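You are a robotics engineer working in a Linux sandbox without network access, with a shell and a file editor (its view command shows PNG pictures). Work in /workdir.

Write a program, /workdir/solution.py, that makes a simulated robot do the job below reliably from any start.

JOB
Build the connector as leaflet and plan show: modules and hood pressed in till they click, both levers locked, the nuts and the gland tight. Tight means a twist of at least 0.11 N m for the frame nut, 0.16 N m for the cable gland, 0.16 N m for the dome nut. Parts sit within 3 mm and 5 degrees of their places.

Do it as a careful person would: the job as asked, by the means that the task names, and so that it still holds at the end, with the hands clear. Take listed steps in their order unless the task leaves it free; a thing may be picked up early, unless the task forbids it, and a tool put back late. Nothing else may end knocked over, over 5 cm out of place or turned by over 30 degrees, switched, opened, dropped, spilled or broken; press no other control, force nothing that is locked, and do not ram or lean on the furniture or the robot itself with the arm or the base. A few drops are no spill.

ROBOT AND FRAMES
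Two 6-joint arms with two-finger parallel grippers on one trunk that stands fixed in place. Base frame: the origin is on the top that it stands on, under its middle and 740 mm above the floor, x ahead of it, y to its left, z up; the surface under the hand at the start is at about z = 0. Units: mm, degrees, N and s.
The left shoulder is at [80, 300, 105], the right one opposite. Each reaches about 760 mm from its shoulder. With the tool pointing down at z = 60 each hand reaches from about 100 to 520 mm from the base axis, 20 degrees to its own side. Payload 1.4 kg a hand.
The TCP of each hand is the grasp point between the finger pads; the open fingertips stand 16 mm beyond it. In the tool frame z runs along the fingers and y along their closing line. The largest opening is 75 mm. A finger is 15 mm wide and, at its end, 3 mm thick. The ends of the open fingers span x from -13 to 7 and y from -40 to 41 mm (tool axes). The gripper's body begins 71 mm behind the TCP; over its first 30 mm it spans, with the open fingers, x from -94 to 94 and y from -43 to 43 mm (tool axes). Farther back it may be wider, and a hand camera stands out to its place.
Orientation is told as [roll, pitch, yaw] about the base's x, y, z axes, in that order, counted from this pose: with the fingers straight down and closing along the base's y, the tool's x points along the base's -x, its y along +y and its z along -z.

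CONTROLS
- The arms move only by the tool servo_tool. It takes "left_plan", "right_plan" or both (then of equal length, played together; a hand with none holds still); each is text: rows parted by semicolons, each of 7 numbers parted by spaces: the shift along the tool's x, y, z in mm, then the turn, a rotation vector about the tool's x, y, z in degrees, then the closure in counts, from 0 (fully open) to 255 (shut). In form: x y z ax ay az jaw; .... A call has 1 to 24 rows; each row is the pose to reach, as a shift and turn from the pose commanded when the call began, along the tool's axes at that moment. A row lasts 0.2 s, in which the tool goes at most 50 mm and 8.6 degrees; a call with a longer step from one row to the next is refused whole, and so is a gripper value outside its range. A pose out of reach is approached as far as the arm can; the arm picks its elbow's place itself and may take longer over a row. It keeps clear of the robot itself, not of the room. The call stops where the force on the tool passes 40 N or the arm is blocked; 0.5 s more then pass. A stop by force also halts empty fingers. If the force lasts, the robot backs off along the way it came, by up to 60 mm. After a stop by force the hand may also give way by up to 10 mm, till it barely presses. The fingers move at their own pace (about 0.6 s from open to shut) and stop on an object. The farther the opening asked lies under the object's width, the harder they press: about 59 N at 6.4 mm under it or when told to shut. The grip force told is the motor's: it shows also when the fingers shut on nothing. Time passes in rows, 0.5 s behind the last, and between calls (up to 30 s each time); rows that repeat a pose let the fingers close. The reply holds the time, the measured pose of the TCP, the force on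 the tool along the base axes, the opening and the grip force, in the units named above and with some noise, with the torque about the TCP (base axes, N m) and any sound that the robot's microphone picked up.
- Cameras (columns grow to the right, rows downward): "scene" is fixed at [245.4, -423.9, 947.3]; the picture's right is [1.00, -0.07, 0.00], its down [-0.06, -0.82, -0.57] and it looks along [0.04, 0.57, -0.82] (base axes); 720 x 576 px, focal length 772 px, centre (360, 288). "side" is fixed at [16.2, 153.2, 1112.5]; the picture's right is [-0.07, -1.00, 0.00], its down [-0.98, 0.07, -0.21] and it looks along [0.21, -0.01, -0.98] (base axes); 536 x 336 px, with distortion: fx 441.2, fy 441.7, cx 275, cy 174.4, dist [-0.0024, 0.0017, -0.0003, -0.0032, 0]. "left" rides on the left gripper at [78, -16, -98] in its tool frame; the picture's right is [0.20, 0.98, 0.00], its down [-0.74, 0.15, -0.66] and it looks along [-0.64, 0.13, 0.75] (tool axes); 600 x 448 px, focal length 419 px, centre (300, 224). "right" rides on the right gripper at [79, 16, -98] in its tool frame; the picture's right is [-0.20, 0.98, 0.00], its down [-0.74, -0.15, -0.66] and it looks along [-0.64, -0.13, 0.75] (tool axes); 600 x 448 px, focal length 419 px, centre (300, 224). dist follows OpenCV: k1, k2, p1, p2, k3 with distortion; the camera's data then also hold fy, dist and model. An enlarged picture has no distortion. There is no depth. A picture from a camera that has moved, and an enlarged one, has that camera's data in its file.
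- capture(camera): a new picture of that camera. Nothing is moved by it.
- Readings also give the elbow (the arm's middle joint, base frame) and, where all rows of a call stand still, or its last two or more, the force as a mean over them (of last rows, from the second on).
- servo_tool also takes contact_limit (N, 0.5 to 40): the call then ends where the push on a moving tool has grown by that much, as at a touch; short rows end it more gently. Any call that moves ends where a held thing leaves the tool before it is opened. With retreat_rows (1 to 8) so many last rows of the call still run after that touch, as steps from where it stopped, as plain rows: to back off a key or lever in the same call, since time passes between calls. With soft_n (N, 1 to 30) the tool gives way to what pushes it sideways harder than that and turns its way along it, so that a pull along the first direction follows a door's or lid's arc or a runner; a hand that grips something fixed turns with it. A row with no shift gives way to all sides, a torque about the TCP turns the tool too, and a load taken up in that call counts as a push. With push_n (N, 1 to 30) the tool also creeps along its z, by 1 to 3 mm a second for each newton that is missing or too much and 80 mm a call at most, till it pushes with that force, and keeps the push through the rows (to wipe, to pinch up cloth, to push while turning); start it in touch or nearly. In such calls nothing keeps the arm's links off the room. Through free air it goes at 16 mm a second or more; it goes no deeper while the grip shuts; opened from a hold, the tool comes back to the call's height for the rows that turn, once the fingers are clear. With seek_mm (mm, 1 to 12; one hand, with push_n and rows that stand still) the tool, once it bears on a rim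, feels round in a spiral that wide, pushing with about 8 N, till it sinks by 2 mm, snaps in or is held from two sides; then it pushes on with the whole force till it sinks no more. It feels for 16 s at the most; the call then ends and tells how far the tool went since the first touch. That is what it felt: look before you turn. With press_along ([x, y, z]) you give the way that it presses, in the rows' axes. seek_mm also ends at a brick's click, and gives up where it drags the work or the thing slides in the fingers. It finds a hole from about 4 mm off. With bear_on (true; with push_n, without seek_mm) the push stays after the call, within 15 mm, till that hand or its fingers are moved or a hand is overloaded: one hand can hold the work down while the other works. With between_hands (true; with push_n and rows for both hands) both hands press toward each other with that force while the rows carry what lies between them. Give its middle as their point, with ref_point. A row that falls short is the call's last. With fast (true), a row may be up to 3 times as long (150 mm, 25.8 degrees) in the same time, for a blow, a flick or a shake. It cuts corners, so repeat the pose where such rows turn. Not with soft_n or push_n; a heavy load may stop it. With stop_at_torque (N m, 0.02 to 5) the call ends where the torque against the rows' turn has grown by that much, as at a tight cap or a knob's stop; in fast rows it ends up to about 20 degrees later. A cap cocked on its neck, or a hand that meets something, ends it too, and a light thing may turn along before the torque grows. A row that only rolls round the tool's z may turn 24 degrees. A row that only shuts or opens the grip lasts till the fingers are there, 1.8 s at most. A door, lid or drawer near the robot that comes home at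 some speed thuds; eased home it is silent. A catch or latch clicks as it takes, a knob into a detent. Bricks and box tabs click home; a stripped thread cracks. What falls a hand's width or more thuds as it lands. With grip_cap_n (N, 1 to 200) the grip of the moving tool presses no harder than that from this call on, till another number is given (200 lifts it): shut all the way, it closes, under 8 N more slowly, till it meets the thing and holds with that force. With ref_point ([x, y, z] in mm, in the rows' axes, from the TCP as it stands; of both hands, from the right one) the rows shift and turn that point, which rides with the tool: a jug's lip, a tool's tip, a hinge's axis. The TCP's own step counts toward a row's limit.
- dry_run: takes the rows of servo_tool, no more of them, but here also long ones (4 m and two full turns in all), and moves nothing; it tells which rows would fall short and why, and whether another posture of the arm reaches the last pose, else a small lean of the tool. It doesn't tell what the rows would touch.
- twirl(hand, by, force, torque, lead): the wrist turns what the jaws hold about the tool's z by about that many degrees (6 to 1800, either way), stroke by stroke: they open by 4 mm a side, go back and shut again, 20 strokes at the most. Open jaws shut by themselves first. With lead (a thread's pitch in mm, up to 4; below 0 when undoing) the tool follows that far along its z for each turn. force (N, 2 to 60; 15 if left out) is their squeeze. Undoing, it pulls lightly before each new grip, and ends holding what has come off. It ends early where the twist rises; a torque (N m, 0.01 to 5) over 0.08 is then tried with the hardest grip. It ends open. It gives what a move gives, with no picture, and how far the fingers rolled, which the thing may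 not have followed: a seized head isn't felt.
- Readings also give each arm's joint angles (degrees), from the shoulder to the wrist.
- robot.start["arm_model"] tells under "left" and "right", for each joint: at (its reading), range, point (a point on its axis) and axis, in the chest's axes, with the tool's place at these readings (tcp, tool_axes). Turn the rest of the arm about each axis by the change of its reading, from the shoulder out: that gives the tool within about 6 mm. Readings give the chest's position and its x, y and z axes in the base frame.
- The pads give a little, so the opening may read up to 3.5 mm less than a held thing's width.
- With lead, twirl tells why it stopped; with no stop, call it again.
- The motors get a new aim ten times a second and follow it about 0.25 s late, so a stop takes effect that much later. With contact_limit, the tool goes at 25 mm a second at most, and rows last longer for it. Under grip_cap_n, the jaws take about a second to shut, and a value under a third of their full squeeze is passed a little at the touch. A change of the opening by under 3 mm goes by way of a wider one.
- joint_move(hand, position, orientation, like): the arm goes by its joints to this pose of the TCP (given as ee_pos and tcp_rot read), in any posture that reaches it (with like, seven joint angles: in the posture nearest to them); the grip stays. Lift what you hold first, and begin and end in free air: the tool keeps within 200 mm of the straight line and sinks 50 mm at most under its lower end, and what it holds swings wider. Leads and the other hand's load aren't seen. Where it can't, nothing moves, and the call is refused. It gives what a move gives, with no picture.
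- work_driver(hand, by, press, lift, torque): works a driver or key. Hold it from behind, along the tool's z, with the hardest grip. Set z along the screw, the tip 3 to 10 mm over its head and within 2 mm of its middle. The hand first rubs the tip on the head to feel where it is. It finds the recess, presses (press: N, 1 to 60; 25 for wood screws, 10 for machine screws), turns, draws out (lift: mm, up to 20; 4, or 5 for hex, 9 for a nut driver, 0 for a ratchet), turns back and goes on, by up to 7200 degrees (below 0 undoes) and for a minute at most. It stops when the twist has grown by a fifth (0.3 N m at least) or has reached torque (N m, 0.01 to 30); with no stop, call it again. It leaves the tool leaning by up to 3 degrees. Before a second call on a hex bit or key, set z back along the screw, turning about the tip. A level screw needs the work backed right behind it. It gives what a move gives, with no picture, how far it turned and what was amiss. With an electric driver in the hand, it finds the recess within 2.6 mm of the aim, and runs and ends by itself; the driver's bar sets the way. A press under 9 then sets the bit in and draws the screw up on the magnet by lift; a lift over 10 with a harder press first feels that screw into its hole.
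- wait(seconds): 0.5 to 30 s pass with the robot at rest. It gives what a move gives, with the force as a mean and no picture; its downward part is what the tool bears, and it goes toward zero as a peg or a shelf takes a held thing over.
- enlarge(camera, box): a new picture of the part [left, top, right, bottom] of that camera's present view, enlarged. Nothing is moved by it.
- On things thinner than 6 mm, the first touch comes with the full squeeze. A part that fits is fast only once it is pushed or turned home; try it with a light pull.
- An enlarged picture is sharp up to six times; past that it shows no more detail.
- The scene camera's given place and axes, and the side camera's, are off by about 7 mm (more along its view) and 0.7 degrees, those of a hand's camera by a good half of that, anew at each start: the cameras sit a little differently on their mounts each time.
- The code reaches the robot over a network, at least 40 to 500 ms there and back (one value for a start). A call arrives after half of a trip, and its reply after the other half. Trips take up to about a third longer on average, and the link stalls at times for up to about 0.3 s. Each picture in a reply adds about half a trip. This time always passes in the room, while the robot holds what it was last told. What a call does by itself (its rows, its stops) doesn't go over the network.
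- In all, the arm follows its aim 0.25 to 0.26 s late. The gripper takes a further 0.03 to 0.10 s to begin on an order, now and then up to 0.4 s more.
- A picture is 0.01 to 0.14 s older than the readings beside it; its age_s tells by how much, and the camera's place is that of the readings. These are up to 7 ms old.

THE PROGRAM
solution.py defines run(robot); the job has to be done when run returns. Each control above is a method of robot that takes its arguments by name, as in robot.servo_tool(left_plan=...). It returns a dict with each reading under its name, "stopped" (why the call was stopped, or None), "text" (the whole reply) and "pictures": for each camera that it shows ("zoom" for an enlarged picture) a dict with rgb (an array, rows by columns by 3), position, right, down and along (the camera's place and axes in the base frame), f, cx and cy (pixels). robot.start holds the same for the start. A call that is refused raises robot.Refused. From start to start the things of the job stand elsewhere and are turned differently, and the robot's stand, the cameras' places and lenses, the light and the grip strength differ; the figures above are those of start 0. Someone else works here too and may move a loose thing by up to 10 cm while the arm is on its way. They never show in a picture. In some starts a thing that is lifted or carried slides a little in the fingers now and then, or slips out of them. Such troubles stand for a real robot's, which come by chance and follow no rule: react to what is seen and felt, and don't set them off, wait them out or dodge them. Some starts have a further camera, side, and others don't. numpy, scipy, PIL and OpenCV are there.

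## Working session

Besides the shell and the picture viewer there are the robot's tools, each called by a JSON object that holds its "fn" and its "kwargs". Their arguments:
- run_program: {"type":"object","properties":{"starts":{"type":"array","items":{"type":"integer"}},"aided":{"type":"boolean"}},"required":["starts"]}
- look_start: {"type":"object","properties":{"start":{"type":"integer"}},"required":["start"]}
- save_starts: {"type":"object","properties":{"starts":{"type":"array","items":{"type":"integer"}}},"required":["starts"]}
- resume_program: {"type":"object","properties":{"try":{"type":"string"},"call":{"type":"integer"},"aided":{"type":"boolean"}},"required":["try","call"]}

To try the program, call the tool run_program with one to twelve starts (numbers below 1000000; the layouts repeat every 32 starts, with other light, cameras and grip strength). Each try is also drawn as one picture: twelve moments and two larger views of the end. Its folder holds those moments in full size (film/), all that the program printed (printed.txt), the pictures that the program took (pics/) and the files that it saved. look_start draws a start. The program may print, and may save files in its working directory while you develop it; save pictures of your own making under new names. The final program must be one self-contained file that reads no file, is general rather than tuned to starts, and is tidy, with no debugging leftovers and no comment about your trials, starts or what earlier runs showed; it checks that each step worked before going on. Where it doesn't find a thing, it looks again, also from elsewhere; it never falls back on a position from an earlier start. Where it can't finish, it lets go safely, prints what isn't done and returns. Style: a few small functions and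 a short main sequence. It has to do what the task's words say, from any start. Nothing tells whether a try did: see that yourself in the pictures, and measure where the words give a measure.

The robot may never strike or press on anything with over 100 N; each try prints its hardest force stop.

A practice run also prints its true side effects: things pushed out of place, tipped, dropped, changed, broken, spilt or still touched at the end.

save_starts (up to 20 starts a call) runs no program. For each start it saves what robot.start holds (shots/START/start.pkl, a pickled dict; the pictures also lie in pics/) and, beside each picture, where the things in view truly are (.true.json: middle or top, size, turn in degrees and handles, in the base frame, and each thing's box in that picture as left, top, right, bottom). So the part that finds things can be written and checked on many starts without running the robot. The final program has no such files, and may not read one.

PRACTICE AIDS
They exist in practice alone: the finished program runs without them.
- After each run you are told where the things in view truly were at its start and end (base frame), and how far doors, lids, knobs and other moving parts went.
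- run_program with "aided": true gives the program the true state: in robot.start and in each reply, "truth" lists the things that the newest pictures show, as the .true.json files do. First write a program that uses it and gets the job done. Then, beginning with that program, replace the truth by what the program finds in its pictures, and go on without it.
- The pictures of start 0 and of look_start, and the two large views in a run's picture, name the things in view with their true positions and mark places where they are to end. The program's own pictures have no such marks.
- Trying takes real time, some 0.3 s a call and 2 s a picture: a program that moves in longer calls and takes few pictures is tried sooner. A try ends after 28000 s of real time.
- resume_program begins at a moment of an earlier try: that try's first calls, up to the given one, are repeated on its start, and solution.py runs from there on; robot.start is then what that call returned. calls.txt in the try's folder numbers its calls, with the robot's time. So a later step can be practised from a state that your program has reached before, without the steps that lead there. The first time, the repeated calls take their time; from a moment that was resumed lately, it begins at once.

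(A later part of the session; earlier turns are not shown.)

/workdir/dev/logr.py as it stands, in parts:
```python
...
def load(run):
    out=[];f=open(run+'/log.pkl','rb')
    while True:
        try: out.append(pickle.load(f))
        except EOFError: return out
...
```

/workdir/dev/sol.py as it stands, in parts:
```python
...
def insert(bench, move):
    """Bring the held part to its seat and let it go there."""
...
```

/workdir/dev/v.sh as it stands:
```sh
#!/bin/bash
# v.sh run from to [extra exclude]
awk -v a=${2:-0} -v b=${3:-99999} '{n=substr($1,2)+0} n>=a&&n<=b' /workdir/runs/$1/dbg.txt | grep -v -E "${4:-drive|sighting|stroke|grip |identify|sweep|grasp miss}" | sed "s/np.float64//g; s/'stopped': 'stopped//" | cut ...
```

{"fn": "run_program", "kwargs": {"starts": [143,159,126,123,105,99], "aided": true}}

```text
start 143: the program ran to its end; ended at 1771 s after 1174 calls; force stops 0; side effects: none; picture: runs/049_start143/film.png
truly, at the start (base frame, mm): module frame middle [110.0, -125.0, 11.0], turned 173.0 degrees; sealing bung middle [594.0, -306.0, 20.0], turned 111.0 degrees; frame nut middle [-2.0, -95.0, 13.0], turned -16.0 degrees; frame nut middle [182.0, 7.0, 13.0], turned -175.0 degrees; power module middle [351.0, -404.0, 18.0], turned -20.0 degrees; air module middle [594.0, -363.0, 18.0], turned -134.0 degrees; signal module middle [704.0, -379.0, 18.0], turned 58.0 degrees; signal module middle [241.0, -236.0, 7.0], turned -75.0 degrees; air module middle [556.0, -329.0, 18.0], turned -114.0 degrees; power module middle [323.0, -356.0, 18.0], turned -125.0 degrees; connector hood middle [344.0, -62.0, 33.0], turned -24.0 degrees; dome nut middle [312.0, -538.0, 11.0], turned 11.0 degrees; leaflet middle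 [484.0, 77.0, 133.0], turned -44.0 degrees; module holder middle [515.0, -426.0, 9.0], turned -45.0 degrees; right locking lever middle [411.0, -294.0, 41.0], turned to 35.0 degrees (shut 0.0, open 35.0)
truly, at the end (base frame, mm): module frame middle [348.0, -231.0, 67.0], turned 135.0 degrees; sealing bung middle [348.0, -231.0, 145.0], turned 127.0 degrees; frame nut middle [394.0, -276.0, 83.0], turned 19.0 degrees; frame nut middle [304.0, -186.0, 83.0], turned 87.0 degrees; air module middle [330.0, -213.0, 78.0], turned 135.0 degrees; signal module middle [354.0, -237.0, 78.0], turned 135.0 degrees; signal module middle [342.0, -225.0, 78.0], turned 135.0 degrees; air module middle [366.0, -249.0, 78.0], turned -45.0 degrees; power module middle [378.0, -262.0, 78.0], turned 135.0 degrees; connector hood middle [349.0, -231.0, 91.0], turned -45.0 degrees; cable gland middle [349.0, -231.0, 131.0], turned -104.0 degrees; dome nut middle [349.0, -231.0, 146.0], turned 90.0 degrees; right locking lever middle [406.0, -289.0, 66.0], turned to 0.0 degrees (shut 0.0, open 35.0)
truly, parts that move: right locking lever turns from 0 (shut) to 35 (open) degrees: 35 at the start, 0 to 35 on the way, 0 at the end; left locking lever turns from 0 (shut) to 35 (open) degrees: 35 at the start, -0 to 35 on the way, 0 at the end
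The connector is built.
calls 1174 clock 1771.4 cpu 188

start 159: the program ran to its end; ended at 3221 s after 1686 calls; force stops 0; side effects: none; picture: runs/049_start159/film.png
truly, at the start (base frame, mm): module frame middle [160.0, 89.0, 11.0], turned 94.0 degrees; sealing bung middle [444.0, -4.0, 20.0], turned 53.0 degrees; frame nut middle [409.0, 456.0, 13.0], turned 154.0 degrees; frame nut middle [423.0, 170.0, 13.0], turned -155.0 degrees; power module middle [335.0, -61.0, 18.0], turned 145.0 degrees; air module middle [256.0, -336.0, 18.0], turned 168.0 degrees; signal module middle [117.0, -145.0, 18.0], turned -42.0 degrees; signal module middle [328.0, 116.0, 26.0], turned -92.0 degrees; air module middle [190.0, -14.0, 7.0], turned 125.0 degrees; power module middle [379.0, 188.0, 18.0], turned 111.0 degrees; connector hood middle [373.0, 291.0, 33.0], turned 175.0 degrees; cable gland middle [385.0, 107.0, 16.0], turned -57.0 degrees; dome nut middle [388.0, -308.0, 11.0], turned -97.0 degrees; left locking lever middle [283.0, 179.0, 41.0], turned to 35.0 degrees (shut 0.0, open 35.0); leaflet middle [587.0, 245.0, 133.0], turned -91.0 degrees; module holder middle [263.0, -165.0, 9.0], turned -90.0 degrees
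truly, at the end (base frame, mm): module frame middle [283.0, 90.0, 67.0], turned 90.0 degrees; sealing bung middle [283.0, 90.0, 145.0], turned 93.0 degrees; frame nut middle [283.0, 27.0, 83.0], turned 34.0 degrees; frame nut middle [283.0, 154.0, 83.0], turned 126.0 degrees; power module middle [283.0, 48.0, 78.0], turned 91.0 degrees; air module middle [283.0, 116.0, 78.0], turned 90.0 degrees; signal module middle [283.0, 99.0, 78.0], turned -89.0 degrees; signal module middle [283.0, 82.0, 78.0], turned -90.0 degrees; air module middle [283.0, 65.0, 78.0], turned -90.0 degrees; power module middle [283.0, 133.0, 78.0], turned 90.0 degrees; connector hood middle [283.0, 90.0, 91.0], turned 90.0 degrees; cable gland middle [283.0, 90.0, 131.0], turned 90.0 degrees; dome nut middle [283.0, 90.0, 146.0], turned -35.0 degrees; leaflet middle [587.0, 245.0, 133.0], turned -91.0 degrees
truly, parts that move: left locking lever turns from 0 (shut) to 35 (open) degrees: 35 at the start, -0 to 35 on the way, 0 at the end; right locking lever turns from 0 (shut) to 35 (open) degrees: 35 at the start, -0 to 35 on the way, 0 at the end
Trouble: the air module was missed
Trouble: the air module was missed
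Trouble: the gland was missed
Trouble: the right arm was stopped on its way
The connector is built.
calls 1686 clock 3221.3 cpu 326

start 126: the program ran to its end; ended at 7250 s after 3161 calls; force stops 0; side effects: conn module on the floor; picture: runs/049_start126/film.png
truly, at the start (base frame, mm): module frame middle [185.0, -229.0, 11.0], turned 70.0 degrees; sealing bung middle [374.0, -302.0, 20.0], turned 152.0 degrees; frame nut middle [412.0, -346.0, 13.0], turned 6.0 degrees; frame nut middle [190.0, 92.0, 13.0], turned -177.0 degrees; power module middle [376.0, -771.0, 18.0], turned 160.0 degrees; air module middle [414.0, -390.0, 18.0], turned 156.0 degrees; signal module middle [462.0, -709.0, 18.0], turned -177.0 degrees; signal module middle [140.0, -479.0, 18.0], turned -135.0 degrees; air module middle [191.0, -543.0, 18.0], turned 74.0 degrees; power module middle [436.0, -281.0, 18.0], turned -61.0 degrees; connector hood middle [367.0, -55.0, 33.0], turned -28.0 degrees; cable gland middle [479.0, -513.0, 16.0], turned -1.0 degrees; dome nut middle [102.0, -623.0, 11.0], turned -24.0 degrees; left locking lever middle [283.0, -221.0, 41.0], turned to 35.0 degrees (shut 0.0, open 35.0); right locking lever middle [283.0, -399.0, 41.0], turned to 35.0 degrees (shut 0.0, open 35.0); leaflet middle [589.0, -119.0, 133.0], turned -84.0 degrees
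truly, at the end (base frame, mm): module frame middle [283.0, -310.0, 67.0], turned -90.0 degrees; sealing bung middle [374.0, -302.0, 20.0], turned 152.0 degrees; frame nut middle [283.0, -247.0, 83.0], turned -107.0 degrees; frame nut middle [283.0, -373.0, 83.0], turned 56.0 degrees; power module middle [283.0, -352.0, 78.0], turned 90.0 degrees; air module middle [283.0, -335.0, 78.0], turned 90.0 degrees; signal module middle [283.0, -318.0, 78.0], turned -90.0 degrees; air module middle [191.0, -543.0, 18.0], turned 74.0 degrees; power module middle [436.0, -281.0, 18.0], turned -61.0 degrees; connector hood middle [367.0, -55.0, 33.0], turned -28.0 degrees; cable gland middle [479.0, -513.0, 16.0], turned -1.0 degrees; dome nut middle [102.0, -623.0, 11.0], turned -24.0 degrees
truly, parts that move: left locking lever turns from 0 (shut) to 35 (open) degrees: 35 at the start, 35 to 35 on the way, 35 at the end; right locking lever turns from 0 (shut) to 35 (open) degrees: 35 at the start, 35 to 35 on the way, 35 at the end
Trouble: the right arm was stopped on its way
Trouble: the signal module was not found
Trouble: the signal module was not found
Trouble: the signal module was not found
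Trouble: the signal module was not found
Trouble: the signal module was not found
Trouble: the signal module was not found
Not done, as the signal module was not found: module C, module B, module A, hood, left lever, right lever, gland, bung, dome nut.
calls 3161 clock 7249.5 cpu 763

start 123: the program ran to its end; ended at 1495 s after 995 calls; force stops 0; side effects: none; picture: runs/049_start123/film.png
truly, at the start (base frame, mm): module frame middle [80.0, 509.0, 11.0], turned 65.0 degrees; frame nut middle [217.0, 658.0, 13.0], turned -170.0 degrees; frame nut middle [436.0, 531.0, 13.0], turned 20.0 degrees; power module middle [395.0, -26.0, 18.0], turned 170.0 degrees; air module middle [195.0, 127.0, 18.0], turned -138.0 degrees; signal module middle [431.0, 93.0, 18.0], turned 25.0 degrees; signal module middle [492.0, 153.0, 18.0], turned 49.0 degrees; air module middle [403.0, 173.0, 18.0], turned -68.0 degrees; power module middle [186.0, 242.0, 18.0], turned -85.0 degrees; connector hood middle [324.0, 520.0, 33.0], turned -126.0 degrees; cable gland middle [183.0, -6.0, 16.0], turned -171.0 degrees; dome nut middle [365.0, 85.0, 11.0], turned 114.0 degrees; left locking lever middle [283.0, 379.0, 41.0], turned to 35.0 degrees (shut 0.0, open 35.0); right locking lever middle [283.0, 201.0, 41.0], turned to 35.0 degrees (shut 0.0, open 35.0); leaflet middle [599.0, 464.0, 133.0], turned -94.0 degrees; module holder middle [263.0, 35.0, 9.0], turned -90.0 degrees
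truly, at the end (base frame, mm): module frame middle [283.0, 290.0, 67.0], turned 90.0 degrees; sealing bung middle [283.0, 290.0, 145.0], turned 124.0 degrees; frame nut middle [283.0, 227.0, 83.0], turned 77.0 degrees; frame nut middle [283.0, 354.0, 83.0], turned 57.0 degrees; power module middle [283.0, 247.0, 78.0], turned 89.0 degrees; air module middle [283.0, 264.0, 78.0], turned 90.0 degrees; air module middle [283.0, 315.0, 78.0], turned -90.0 degrees; power module middle [283.0, 332.0, 78.0], turned 90.0 degrees; connector hood middle [283.0, 290.0, 91.0], turned -90.0 degrees; cable gland middle [283.0, 290.0, 131.0], turned -119.0 degrees; dome nut middle [283.0, 290.0, 146.0], turned 109.0 degrees; left locking lever middle [283.0, 372.0, 66.0], turned to 0.0 degrees (shut 0.0, open 35.0); right locking lever middle [283.0, 208.0, 66.0], turned to 0.0 degrees (shut 0.0, open 35.0)
truly, parts that move: left locking lever turns from 0 (shut) to 35 (open) degrees: 35 at the start, -0 to 35 on the way, 0 at the end; right locking lever turns from 0 (shut) to 35 (open) degrees: 35 at the start, -0 to 35 on the way, 0 at the end
Trouble: the power module is not where it was
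Trouble: the gland was missed
The connector is built.
calls 995 clock 1494.9 cpu 159

start 105: the program ran to its end; ended at 1655 s after 1013 calls; force stops 0; side effects: none; picture: runs/049_start105/film.png
truly, at the start (base frame, mm): module frame middle [396.0, 321.0, 11.0], turned 125.0 degrees; sealing bung middle [395.0, 42.0, 20.0], turned -126.0 degrees; frame nut middle [375.0, 484.0, 13.0], turned 165.0 degrees; frame nut middle [347.0, 695.0, 13.0], turned -14.0 degrees; power module middle [74.0, -29.0, 18.0], turned -14.0 degrees; air module middle [368.0, -65.0, 18.0], turned 3.0 degrees; signal module middle [391.0, 219.0, 18.0], turned -136.0 degrees; signal module middle [382.0, -168.0, 18.0], turned -26.0 degrees; air module middle [366.0, 136.0, 18.0], turned 44.0 degrees; power module middle [177.0, 98.0, 18.0], turned 171.0 degrees; connector hood middle [122.0, 507.0, 33.0], turned -72.0 degrees; cable gland middle [117.0, 162.0, 16.0], turned -124.0 degrees; dome nut middle [454.0, 36.0, 11.0], turned 89.0 degrees; left locking lever middle [283.0, 379.0, 41.0], turned to 35.0 degrees (shut 0.0, open 35.0); right locking lever middle [283.0, 201.0, 41.0], turned to 35.0 degrees (shut 0.0, open 35.0); leaflet middle [597.0, 472.0, 133.0], turned -95.0 degrees
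truly, at the end (base frame, mm): module frame middle [283.0, 290.0, 67.0], turned -90.0 degrees; sealing bung middle [283.0, 290.0, 145.0], turned -129.0 degrees; frame nut middle [283.0, 353.0, 83.0], turned 87.0 degrees; frame nut middle [283.0, 226.0, 83.0], turned -136.0 degrees; power module middle [283.0, 248.0, 78.0], turned 90.0 degrees; signal module middle [283.0, 299.0, 78.0], turned 90.0 degrees; signal module middle [283.0, 282.0, 78.0], turned 90.0 degrees; air module middle [283.0, 316.0, 78.0], turned -90.0 degrees; connector hood middle [283.0, 290.0, 91.0], turned -90.0 degrees; cable gland middle [283.0, 290.0, 131.0], turned -128.0 degrees; dome nut middle [283.0, 290.0, 146.0], turned 98.0 degrees; left locking lever middle [283.0, 372.0, 66.0], turned to 0.0 degrees (shut 0.0, open 35.0)
truly, parts that move: left locking lever turns from 0 (shut) to 35 (open) degrees: 35 at the start, 0 to 35 on the way, 0 at the end; right locking lever turns from 0 (shut) to 35 (open) degrees: 35 at the start, 0 to 35 on the way, 0 at the end
Trouble: the hood is not where it was
The connector is built.
calls 1013 clock 1654.9 cpu 170

start 99: the program ran to its end; ended at 2150 s after 1283 calls; force stops 0; side effects: none; picture: runs/049_start99/film.png
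truly, at the start (base frame, mm): module frame middle [174.0, 24.0, 11.0], turned 100.0 degrees; sealing bung middle [467.0, -391.0, 20.0], turned -37.0 degrees; frame nut middle [412.0, -118.0, 13.0], turned 45.0 degrees; frame nut middle [245.0, 287.0, 13.0], turned 8.0 degrees; power module middle [487.0, -452.0, 18.0], turned -59.0 degrees; air module middle [173.0, -163.0, 18.0], turned -5.0 degrees; signal module middle [156.0, -417.0, 18.0], turned 32.0 degrees; signal module middle [331.0, -197.0, 26.0], turned 130.0 degrees; air module middle [190.0, -314.0, 18.0], turned 86.0 degrees; power module middle [200.0, -175.0, 7.0], turned -27.0 degrees; connector hood middle [317.0, 30.0, 33.0], turned -17.0 degrees; cable gland middle [342.0, -516.0, 16.0], turned 10.0 degrees; dome nut middle [392.0, -223.0, 11.0], turned 173.0 degrees; right locking lever middle [283.0, -299.0, 41.0], turned to 35.0 degrees (shut 0.0, open 35.0); left locking lever middle [283.0, -121.0, 41.0], turned to 35.0 degrees (shut 0.0, open 35.0); module holder middle [263.0, -465.0, 9.0], turned -90.0 degrees
truly, at the end (base frame, mm): module frame middle [283.0, -210.0, 67.0], turned 90.0 degrees; sealing bung middle [283.0, -210.0, 145.0], turned 20.0 degrees; frame nut middle [283.0, -146.0, 83.0], turned 2.0 degrees; frame nut middle [283.0, -273.0, 83.0], turned 74.0 degrees; power module middle [283.0, -252.0, 78.0], turned 90.0 degrees; signal module middle [283.0, -201.0, 78.0], turned 90.0 degrees; signal module middle [283.0, -218.0, 78.0], turned -90.0 degrees; air module middle [283.0, -184.0, 78.0], turned 90.0 degrees; connector hood middle [283.0, -210.0, 91.0], turned -90.0 degrees; cable gland middle [283.0, -210.0, 131.0], turned 60.0 degrees; dome nut middle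 [283.0, -210.0, 146.0], turned -105.0 degrees
truly, parts that move: right locking lever turns from 0 (shut) to 35 (open) degrees: 35 at the start, 0.2 to 35 on the way, 0.3 at the end; left locking lever turns from 0 (shut) to 35 (open) degrees: 35 at the start, -0 to 35 on the way, 0 at the end
Trouble: the frame nut is not where it was
Trouble: the work cannot be made out
Trouble: the hood is not where it was
The connector is built.
calls 1283 clock 2149.9 cpu 242
```

```bash
cd /workdir; cp -r src src_049; n=$(grep -m1 TROUBLE runs/049_start126/dbg.txt | cut -d' ' -f1 | tr -d '#'); dev/v.sh 049_start126 $((n-22)) $((n+8)) xxx; python3 - <<E
import sys;sys.path.insert(0,'/workdir/dev')
import logr,numpy as np
L=logr.load('/workdir/runs/049_start126');last=None
for n,name,kw,d,_ in L[$n-4:$n+3]:
    print(n,name,d.get('clock'),d.get('stopped'),d.get('heard'),d.get('right_ee_pos'),[(t['centre'],t['tilt']) for t in d.get('truth',[]) if 'signal' in t['name']])
print(L[$n][3]['text'][:600])
E
```

```text
#603 drive 1 {} [268.9 -312.6 164.6] [-0.20 -0.20 -0.30] 65.90 {}
#604 drive 15 {} [435.2 -715.3 66.1] [2.70 -4.30 1.90] 65.90 {}
#605 end signal module 0.36 1.00 0.92
#605 part signal module 0.93 [-2.54 8.41 1.25 -0.49 0.08 -0.10]
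#606 permits 3 every row is in reach
#607 permits 6 every row is in reach
#607 move signal module False signal module right (30.6, 40.6) 44.77 45.00 [259.6 115.7 0.00]
#608 drive 1 {} [435.0 -715.5 65.9] [-0.60 1.20 -0.90] 65.90 {}
#609 drive 3 {} [429.8 -706.0 59.3] [5.50 -8.40 1.30] 65.90 {}
#610 end signal module 0.32 1.00 0.87
#610 part signal module 0.91 [0.92 -0.00 0.87 0.08 -0.26 0.11]
#611 drive 1 {} [429.9 -705.7 61.3] [1.70 -2.10 0.00] 41.30 {}
#612 drive 1 {} [435.3 -707.3 66.5] [-6.70 9.00 -1.70] 41.30 {}
#613 drive 1 {} [436.3 -706.4 62.0] [3.80 -8.50 0.40] 41.30 {}
#614 drive 1 {} [450.1 -704.4 48.9] [4.80 -8.90 1.80] 41.30 {}
#615 drive 1 {} [448.7 -705.7 48.1] [0.40 0.90 -0.10] 41.30 {}
#616 drive 2 {} [461.9 -705.5 30.0] [-3.00 3.30 -0.10] 41.30 {}
#617 drive 1 {} [463.8 -705.2 30.3] [-6.10 8.20 -1.60] 41.30 {}
#618 drive 1 {} [464.1 -706.3 35.6] [3.80 -5.90 0.30] 41.30 {}
#619 drive 1 {} [463.3 -704.3 31.0] [5.20 -10.1 0.40] 41.30 {}
#620 drive 1 {} [463.0 -705.3 33.8] [-3.50 5.90 -1.50] 41.30 {}
#620 grasp miss [-0.40 -0.02 -0.61 -0.04 0.08 -0.05] [-3.50 5.90 -1.50]
#621 drive 1 {} [463.3 -704.9 34.1] [0.20 -0.10 0.20] 29.80 {}
#621 gripped 29.80 30.60 [-0.85 0.36 -0.60 -0.04 0.08 -0.05] [0.20 -0.10 0.20]
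#622 drive 3 {} [463.7 -704.9 80.5] [-7.20 10.6 -3.70] 29.80 {}
#623 drive 24 {} [368.6 29.4 306.7] [1.40 1.50 3.30] 29.80 {}
#624 drive 9 {} [267.7 97.9 69.1] [0.40 -1.00 -0.20] 0.00 { in row 9 (right hand): the held thing left the tool; the commanded pose is now the measured one', 'h
#625 TROUBLE the right arm was stopped on its way
#626 drive 17 {} [411.2 -301.3 501.5] [-0.40 0.40 -2.80] 0.00 {}
#627 drive 12 {} [214.7 117.9 197.4] [2.00 -1.40 1.70] 0.00 {}
#629 end signal module 0.60 1.00 0.23
#629 identify ['signal module'] [263.0 120.3 65.7] -> 0.01 signal module 0.00 [301.7 107.8 6.92]
#630 drive 6 {} [206.3 129.4 196.0] [-0.50 -0.80 0.60] 0.00 {}
#632 end signal module -0.59 1.00 0.23
#632 identify ['signal module'] [263.0 120.3 65.7] -> 0.01 signal module -0.00 [303.6 102.1 7.10]
#633 drive 7 {} [219.8 172.6 211.0] [-1.80 -2.90 -2.40] 0.00 {}
621 servo_tool 1052.3 None None [463.3, -704.9, 34.1] [([462.0, -710.0, 18.0], 0), ([283.0, -318.0, 78.0], 0)]
622 servo_tool 1053.6 None None [463.7, -704.9, 80.5] [([462.0, -710.0, 65.0], 0), ([283.0, -318.0, 78.0], 0)]
623 servo_tool 1059.7 None None [368.6, 29.4, 306.7] [([366.0, 40.0, 302.0], 21), ([283.0, -318.0, 78.0], 0)]
624 servo_tool 1062.7 stopped in row 9 (right hand): the held thing left the tool; the commanded pose is now the measured one thud, thud [267.7, 97.9, 69.1] [([321.0, 398.0, -715.0], 40), ([283.0, -318.0, 78.0], 0)]
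625 joint_move 1063.6 None None [267.4, 98.1, 69.0] [([340.0, 374.0, -733.0], 90), ([283.0, -318.0, 78.0], 0)]
626 servo_tool 1067.9 None None [411.2, -301.3, 501.5] [([340.0, 374.0, -733.0], 90), ([283.0, -318.0, 78.0], 0)]
627 servo_tool 1071.1 None None [411.2, -301.3, 501.7] [([340.0, 374.0, -733.0], 90), ([283.0, -318.0, 78.0], 0)]
clock: 1063.6
left_ee_pos: [410.5, 297.4, 499.5]
left_tcp_rot: [2.3, -84.7, -2.5]
left_contact_force: [0.1, 0.2, 0.7]
left_ft_torque: [0.0, -0.01, -0.03]
left_grip_width: 0.0
left_grasp_force: 41.1
left_joint angles: [0.6, -12.1, 0.0, 62.5, 44.8, 90.5, -0.2]
left_elbow: [25.0, 300.1, 364.1]
right_ee_pos: [267.4, 98.1, 69.0]
right_tcp_rot: [-1.8, -42.7, 46.3]
right_contact_force: [0.2, -0.2, -0.2]
right_ft_torque: [-0.03, -0.05, 0.03]
right_grip_width: 0.0
right_grasp_force: 30.3
right_joint angles: [66.7, 14.9, 0.0, 108.1, 16.7, 105.4, 15.4]
right_elbow: [95.7, -218.8, 358.4]
chest position: [
```

View /workdir/runs/049_start126/film.png

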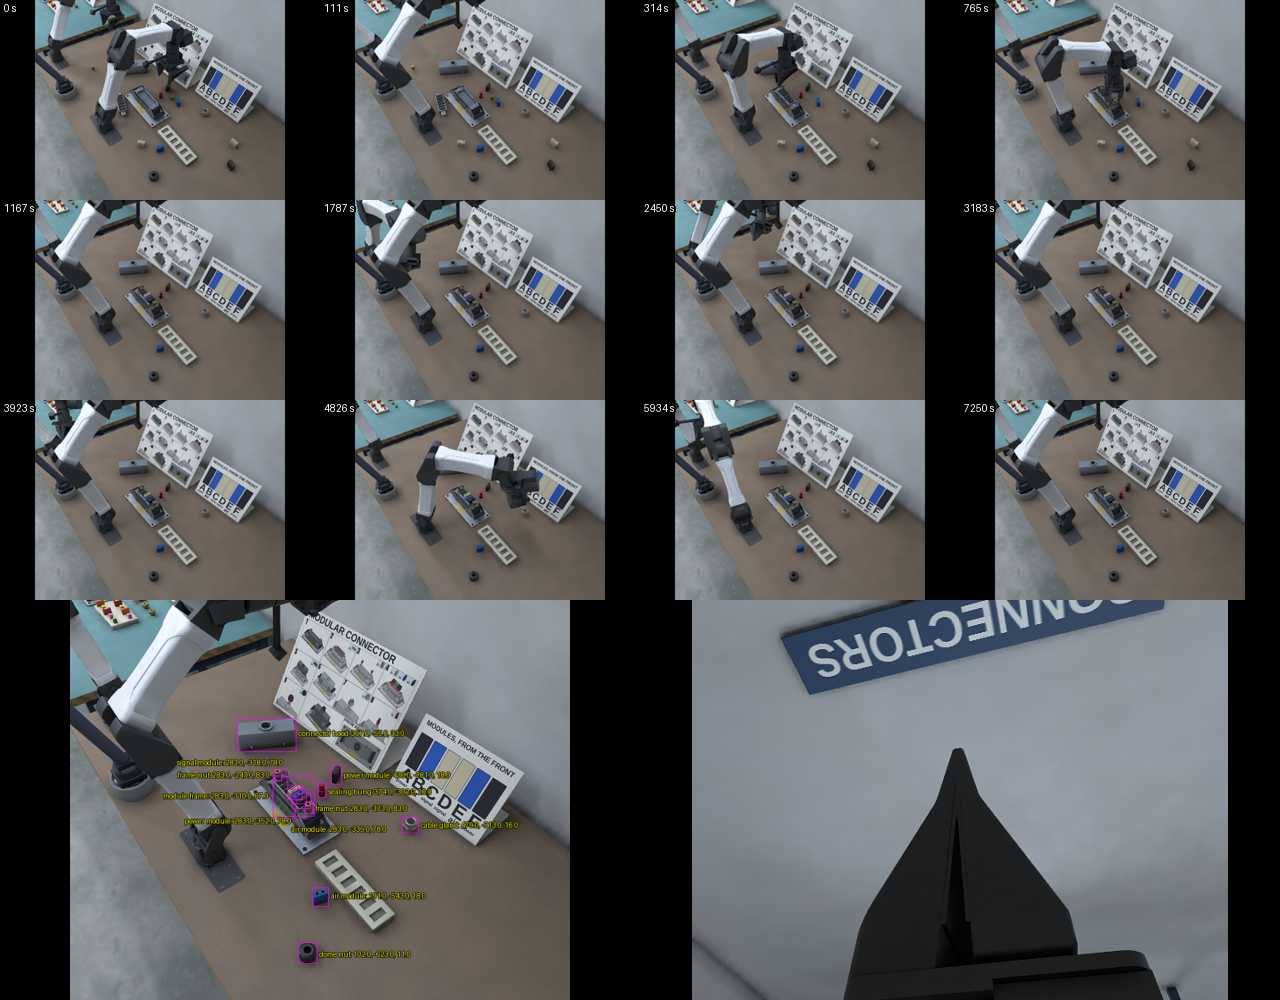

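```bash
cd /workdir; X="drive|sighting|stroke|grip |sweep|end |permits|lower"; for r in 159 123; do dev/v.sh 049_start$r 0 9999 "$X" | grep -B6 -A3 TROUBLE | cut -c1-150; echo; done; dev/v.sh 049_start99 0 9999 "$X" | grep -B8 -A5 "made out"
```

```text
#625 pressed [0.36 -1.76 2.42 0.71 0.11 0.10] [-1.10 1.90 15.8] snap
#627 CHECKPOINT 09 clock 1112.30 cpu 92.93
#631 move air module False air module left (30.6, 40.6) 0.21 0.00 [261.2 530.6 7.05]
#634 part air module 0.94 [-0.53 1.90 0.40 0.03 -1.12 -0.49]
#645 grasp miss [-0.27 1.92 -5.72 0.11 -0.38 0.12] [-2.00 0.80 10.1]
#645 gripped 41.10 30.60 [-0.27 1.92 -5.72 0.11 -0.38 0.12] [-2.00 0.80 10.1]
#647 TROUBLE the air module was missed
#650 identify ['air module'] [188.4 -9.73 7.93] -> 0.88 air module 0.00 [208.8 -6.53 6.97]
#654 move air module False air module left (35.8, 45.8) 0.52 0.00 [146.0 527.0 7.05]
#657 part air module 1.09 [-0.35 -0.48 1.31 0.33 0.33 -0.08]
--
#686 gripped 30.10 30.60 [0.57 -0.34 0.19 0.06 0.29 -0.07] [-0.20 0.10 0.60]
#690 load air module 1.12 [-0.65 0.10 0.83 0.18 -1.55 0.39] 30.10
#698 move air module True air module left (30.6, 40.6) 18.00 18.00 [281.3 73.4 71.0]
#701 part air module 1.01 [1.62 0.33 1.43 -0.04 -0.94 -0.39]
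#720 grasp miss [0.37 1.83 -11.2 -0.04 0.08 -0.17] [1.30 -4.70 0.50]
#720 gripped 41.30 30.60 [0.37 1.83 -11.2 -0.04 0.08 -0.17] [1.30 -4.70 0.50]
#722 TROUBLE the air module was missed
#726 identify ['air module'] [125.9 -163.9 19.3] -> 0.86 air module 1.00 [125.0 -164.9 0.43]
#730 move air module False air module left (30.6, 40.6) 36.73 36.00 [323.5 520.9 0.00]
#733 part air module 0.98 [0.47 0.02 0.45 1.36 -1.47 0.61]
--
#965 lever -1 [0.09 0.08 0.09 0.10 0.09 0.10 0.13 0.15 0.15 0.16 0.14 0.28 0.27 0.47 0.51]
#965 CHECKPOINT 14 clock 1641.70 cpu 146.67
#967 move gland True gland left (27, 37) 16.68 18.00 [280.3 98.8 119.5]
#970 part gland 0.73 [0.29 1.00 -0.30 -1.16 -0.68 -0.10]
#978 grasp miss [0.02 -0.50 0.93 -0.07 0.23 -0.01] [0.00 0.20 0.40]
#979 gripped 30.70 27 [-0.05 -1.30 1.13 0.02 0.33 -0.00] [0.90 -0.20 0.90]
#981 TROUBLE the gland was missed
#984 identify ['gland'] [381.1 120.4 14.9] -> 0.80 gland 1.00 [381.3 119.6 0.68]
#989 move gland True gland right (27, 37) 26.92 27.00 [280.3 98.8 119.5]
#992 part gland 0.75 [0.92 2.25 -0.71 1.30 0.66 -0.61]
#1003 grasp miss [-0.47 1.03 0.55 0.04 -0.10 -0.02] [-5.40 -6.40 -1.50]
#1004 gripped 25.90 27 [-1.71 -0.68 -2.43 0.19 -0.11 0.07] [-1.30 -1.40 0.50]
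#1007 TROUBLE the right arm was stopped on its way
#1011 identify ['gland'] [384.6 127.7 72.1] -> 0.06 gland -0.01 [359.1 125.9 15.9]
#1014 identify ['gland'] [384.6 127.7 72.1] -> 0.00 gland 0.00 [438.4 152.1 15.9]
#1017 identify ['gland'] [353.8 118.9 18.0] -> 0.52 gland -0.01 [367.2 118.0 16.1]

#623 work 0.55 [0.04 -1.03 -0.45 0.22 -0.34 -0.09]
#623 seated air module 1.05 [-0.83 0.01 11.2 -0.06 -0.54 -0.00] 1.06
#627 pressed [-2.50 2.00 2.57 -0.78 -1.23 0.26] [0.50 -0.70 14.7] snap
#629 CHECKPOINT 10 clock 954.50 cpu 87.76
#631 move power module False power module left (30.6, 40.6) 3.71 0.00 [388.8 224.9 7.05]
#634 part power module 0.00 [3.91 8.42 -1.47 5.76 0.08 -0.35]
#634 TROUBLE the power module is not where it was
#637 identify ['power module'] [58.1 543.8 2.70] -> 0.01 power module -0.00 [61.6 520.3 15.3]
#640 identify ['power module'] [58.1 543.8 2.70] -> 0.01 power module -1.00 [45.0 542.1 35.7]
#645 identify ['power module', 'dome nut'] [216.0 239.3 21.5] -> 0.14 power module -0.00 [217.8 214.6 6.93]
--
#777 lever -1 [0.11 0.10 0.10 0.13 0.11 0.11 0.14 0.15 0.16 0.16 0.15 0.29 0.37 0.44 0.41]
#777 CHECKPOINT 14 clock 1148.40 cpu 124.29
#779 move gland True gland left (27, 37) 18.14 18.00 [266.7 298.5 119.5]
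#782 part gland 0.79 [1.52 -0.01 -0.68 -0.24 0.05 -0.08]
#789 grasp miss [0.78 -0.18 0.76 0.13 0.32 -0.07] [-0.70 0.70 -0.60]
#790 gripped 30.80 27 [0.31 0.45 0.68 0.04 0.12 -0.07] [0.50 -3.80 0.40]
#792 TROUBLE the gland was missed
#795 identify ['gland'] [177.7 -2.12 14.3] -> 0.75 gland 1.00 [177.0 -3.04 0.63]
#797 move gland True gland left (27, 37) 18.75 18.00 [266.7 298.5 119.5]
#800 part gland 0.77 [0.26 0.47 0.18 0.53 -0.19 0.84]

#939 work 0.62 [-0.37 -0.60 -0.48 0.00 0.00 -0.00]
#953 seek 13.68 [-0.65 4.00 13.7 3.52 -0.62 -1.00] [1.10 -0.90 0.20]
#957 seek 9.68 [-0.54 7.93 9.68 2.48 -1.38 -2.31] [0.20 -0.40 -0.90]
#961 seek 9.58 [0.20 9.15 9.58 4.10 -2.75 -1.22] [-2.00 -0.10 0.80]
#965 load hood 0.44 [0.03 -8.08 3.27 -11.7 0.02 0.36] 50.80
#965 work 0.64 [0.94 -0.67 -1.14 -0.00 0.00 -0.19]
#967 load hood 0.46 [0.05 0.24 0.09 0.32 0.00 -0.04] 50.80
#967 work 0 [0.00 0.00 0.00 0.00 0.00 -0.00]
#967 TROUBLE the work cannot be made out
#975 move hood False hood left (50.2, 60.2) 4.45 9.00 [166.7 183.2 0.00]
#978 part hood 0.17 [-0.13 4.17 -8.90 0.07 0.39 -0.25]
#978 TROUBLE the hood is not where it was
#982 identify ['hood'] [215.3 156.8 65.6] -> 0.71 hood 1.00 [221.5 162.1 3.30]
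#984 move hood True hood right (50.2, 60.2) 27.70 27.00 [292.8 -204.9 59.5]
```

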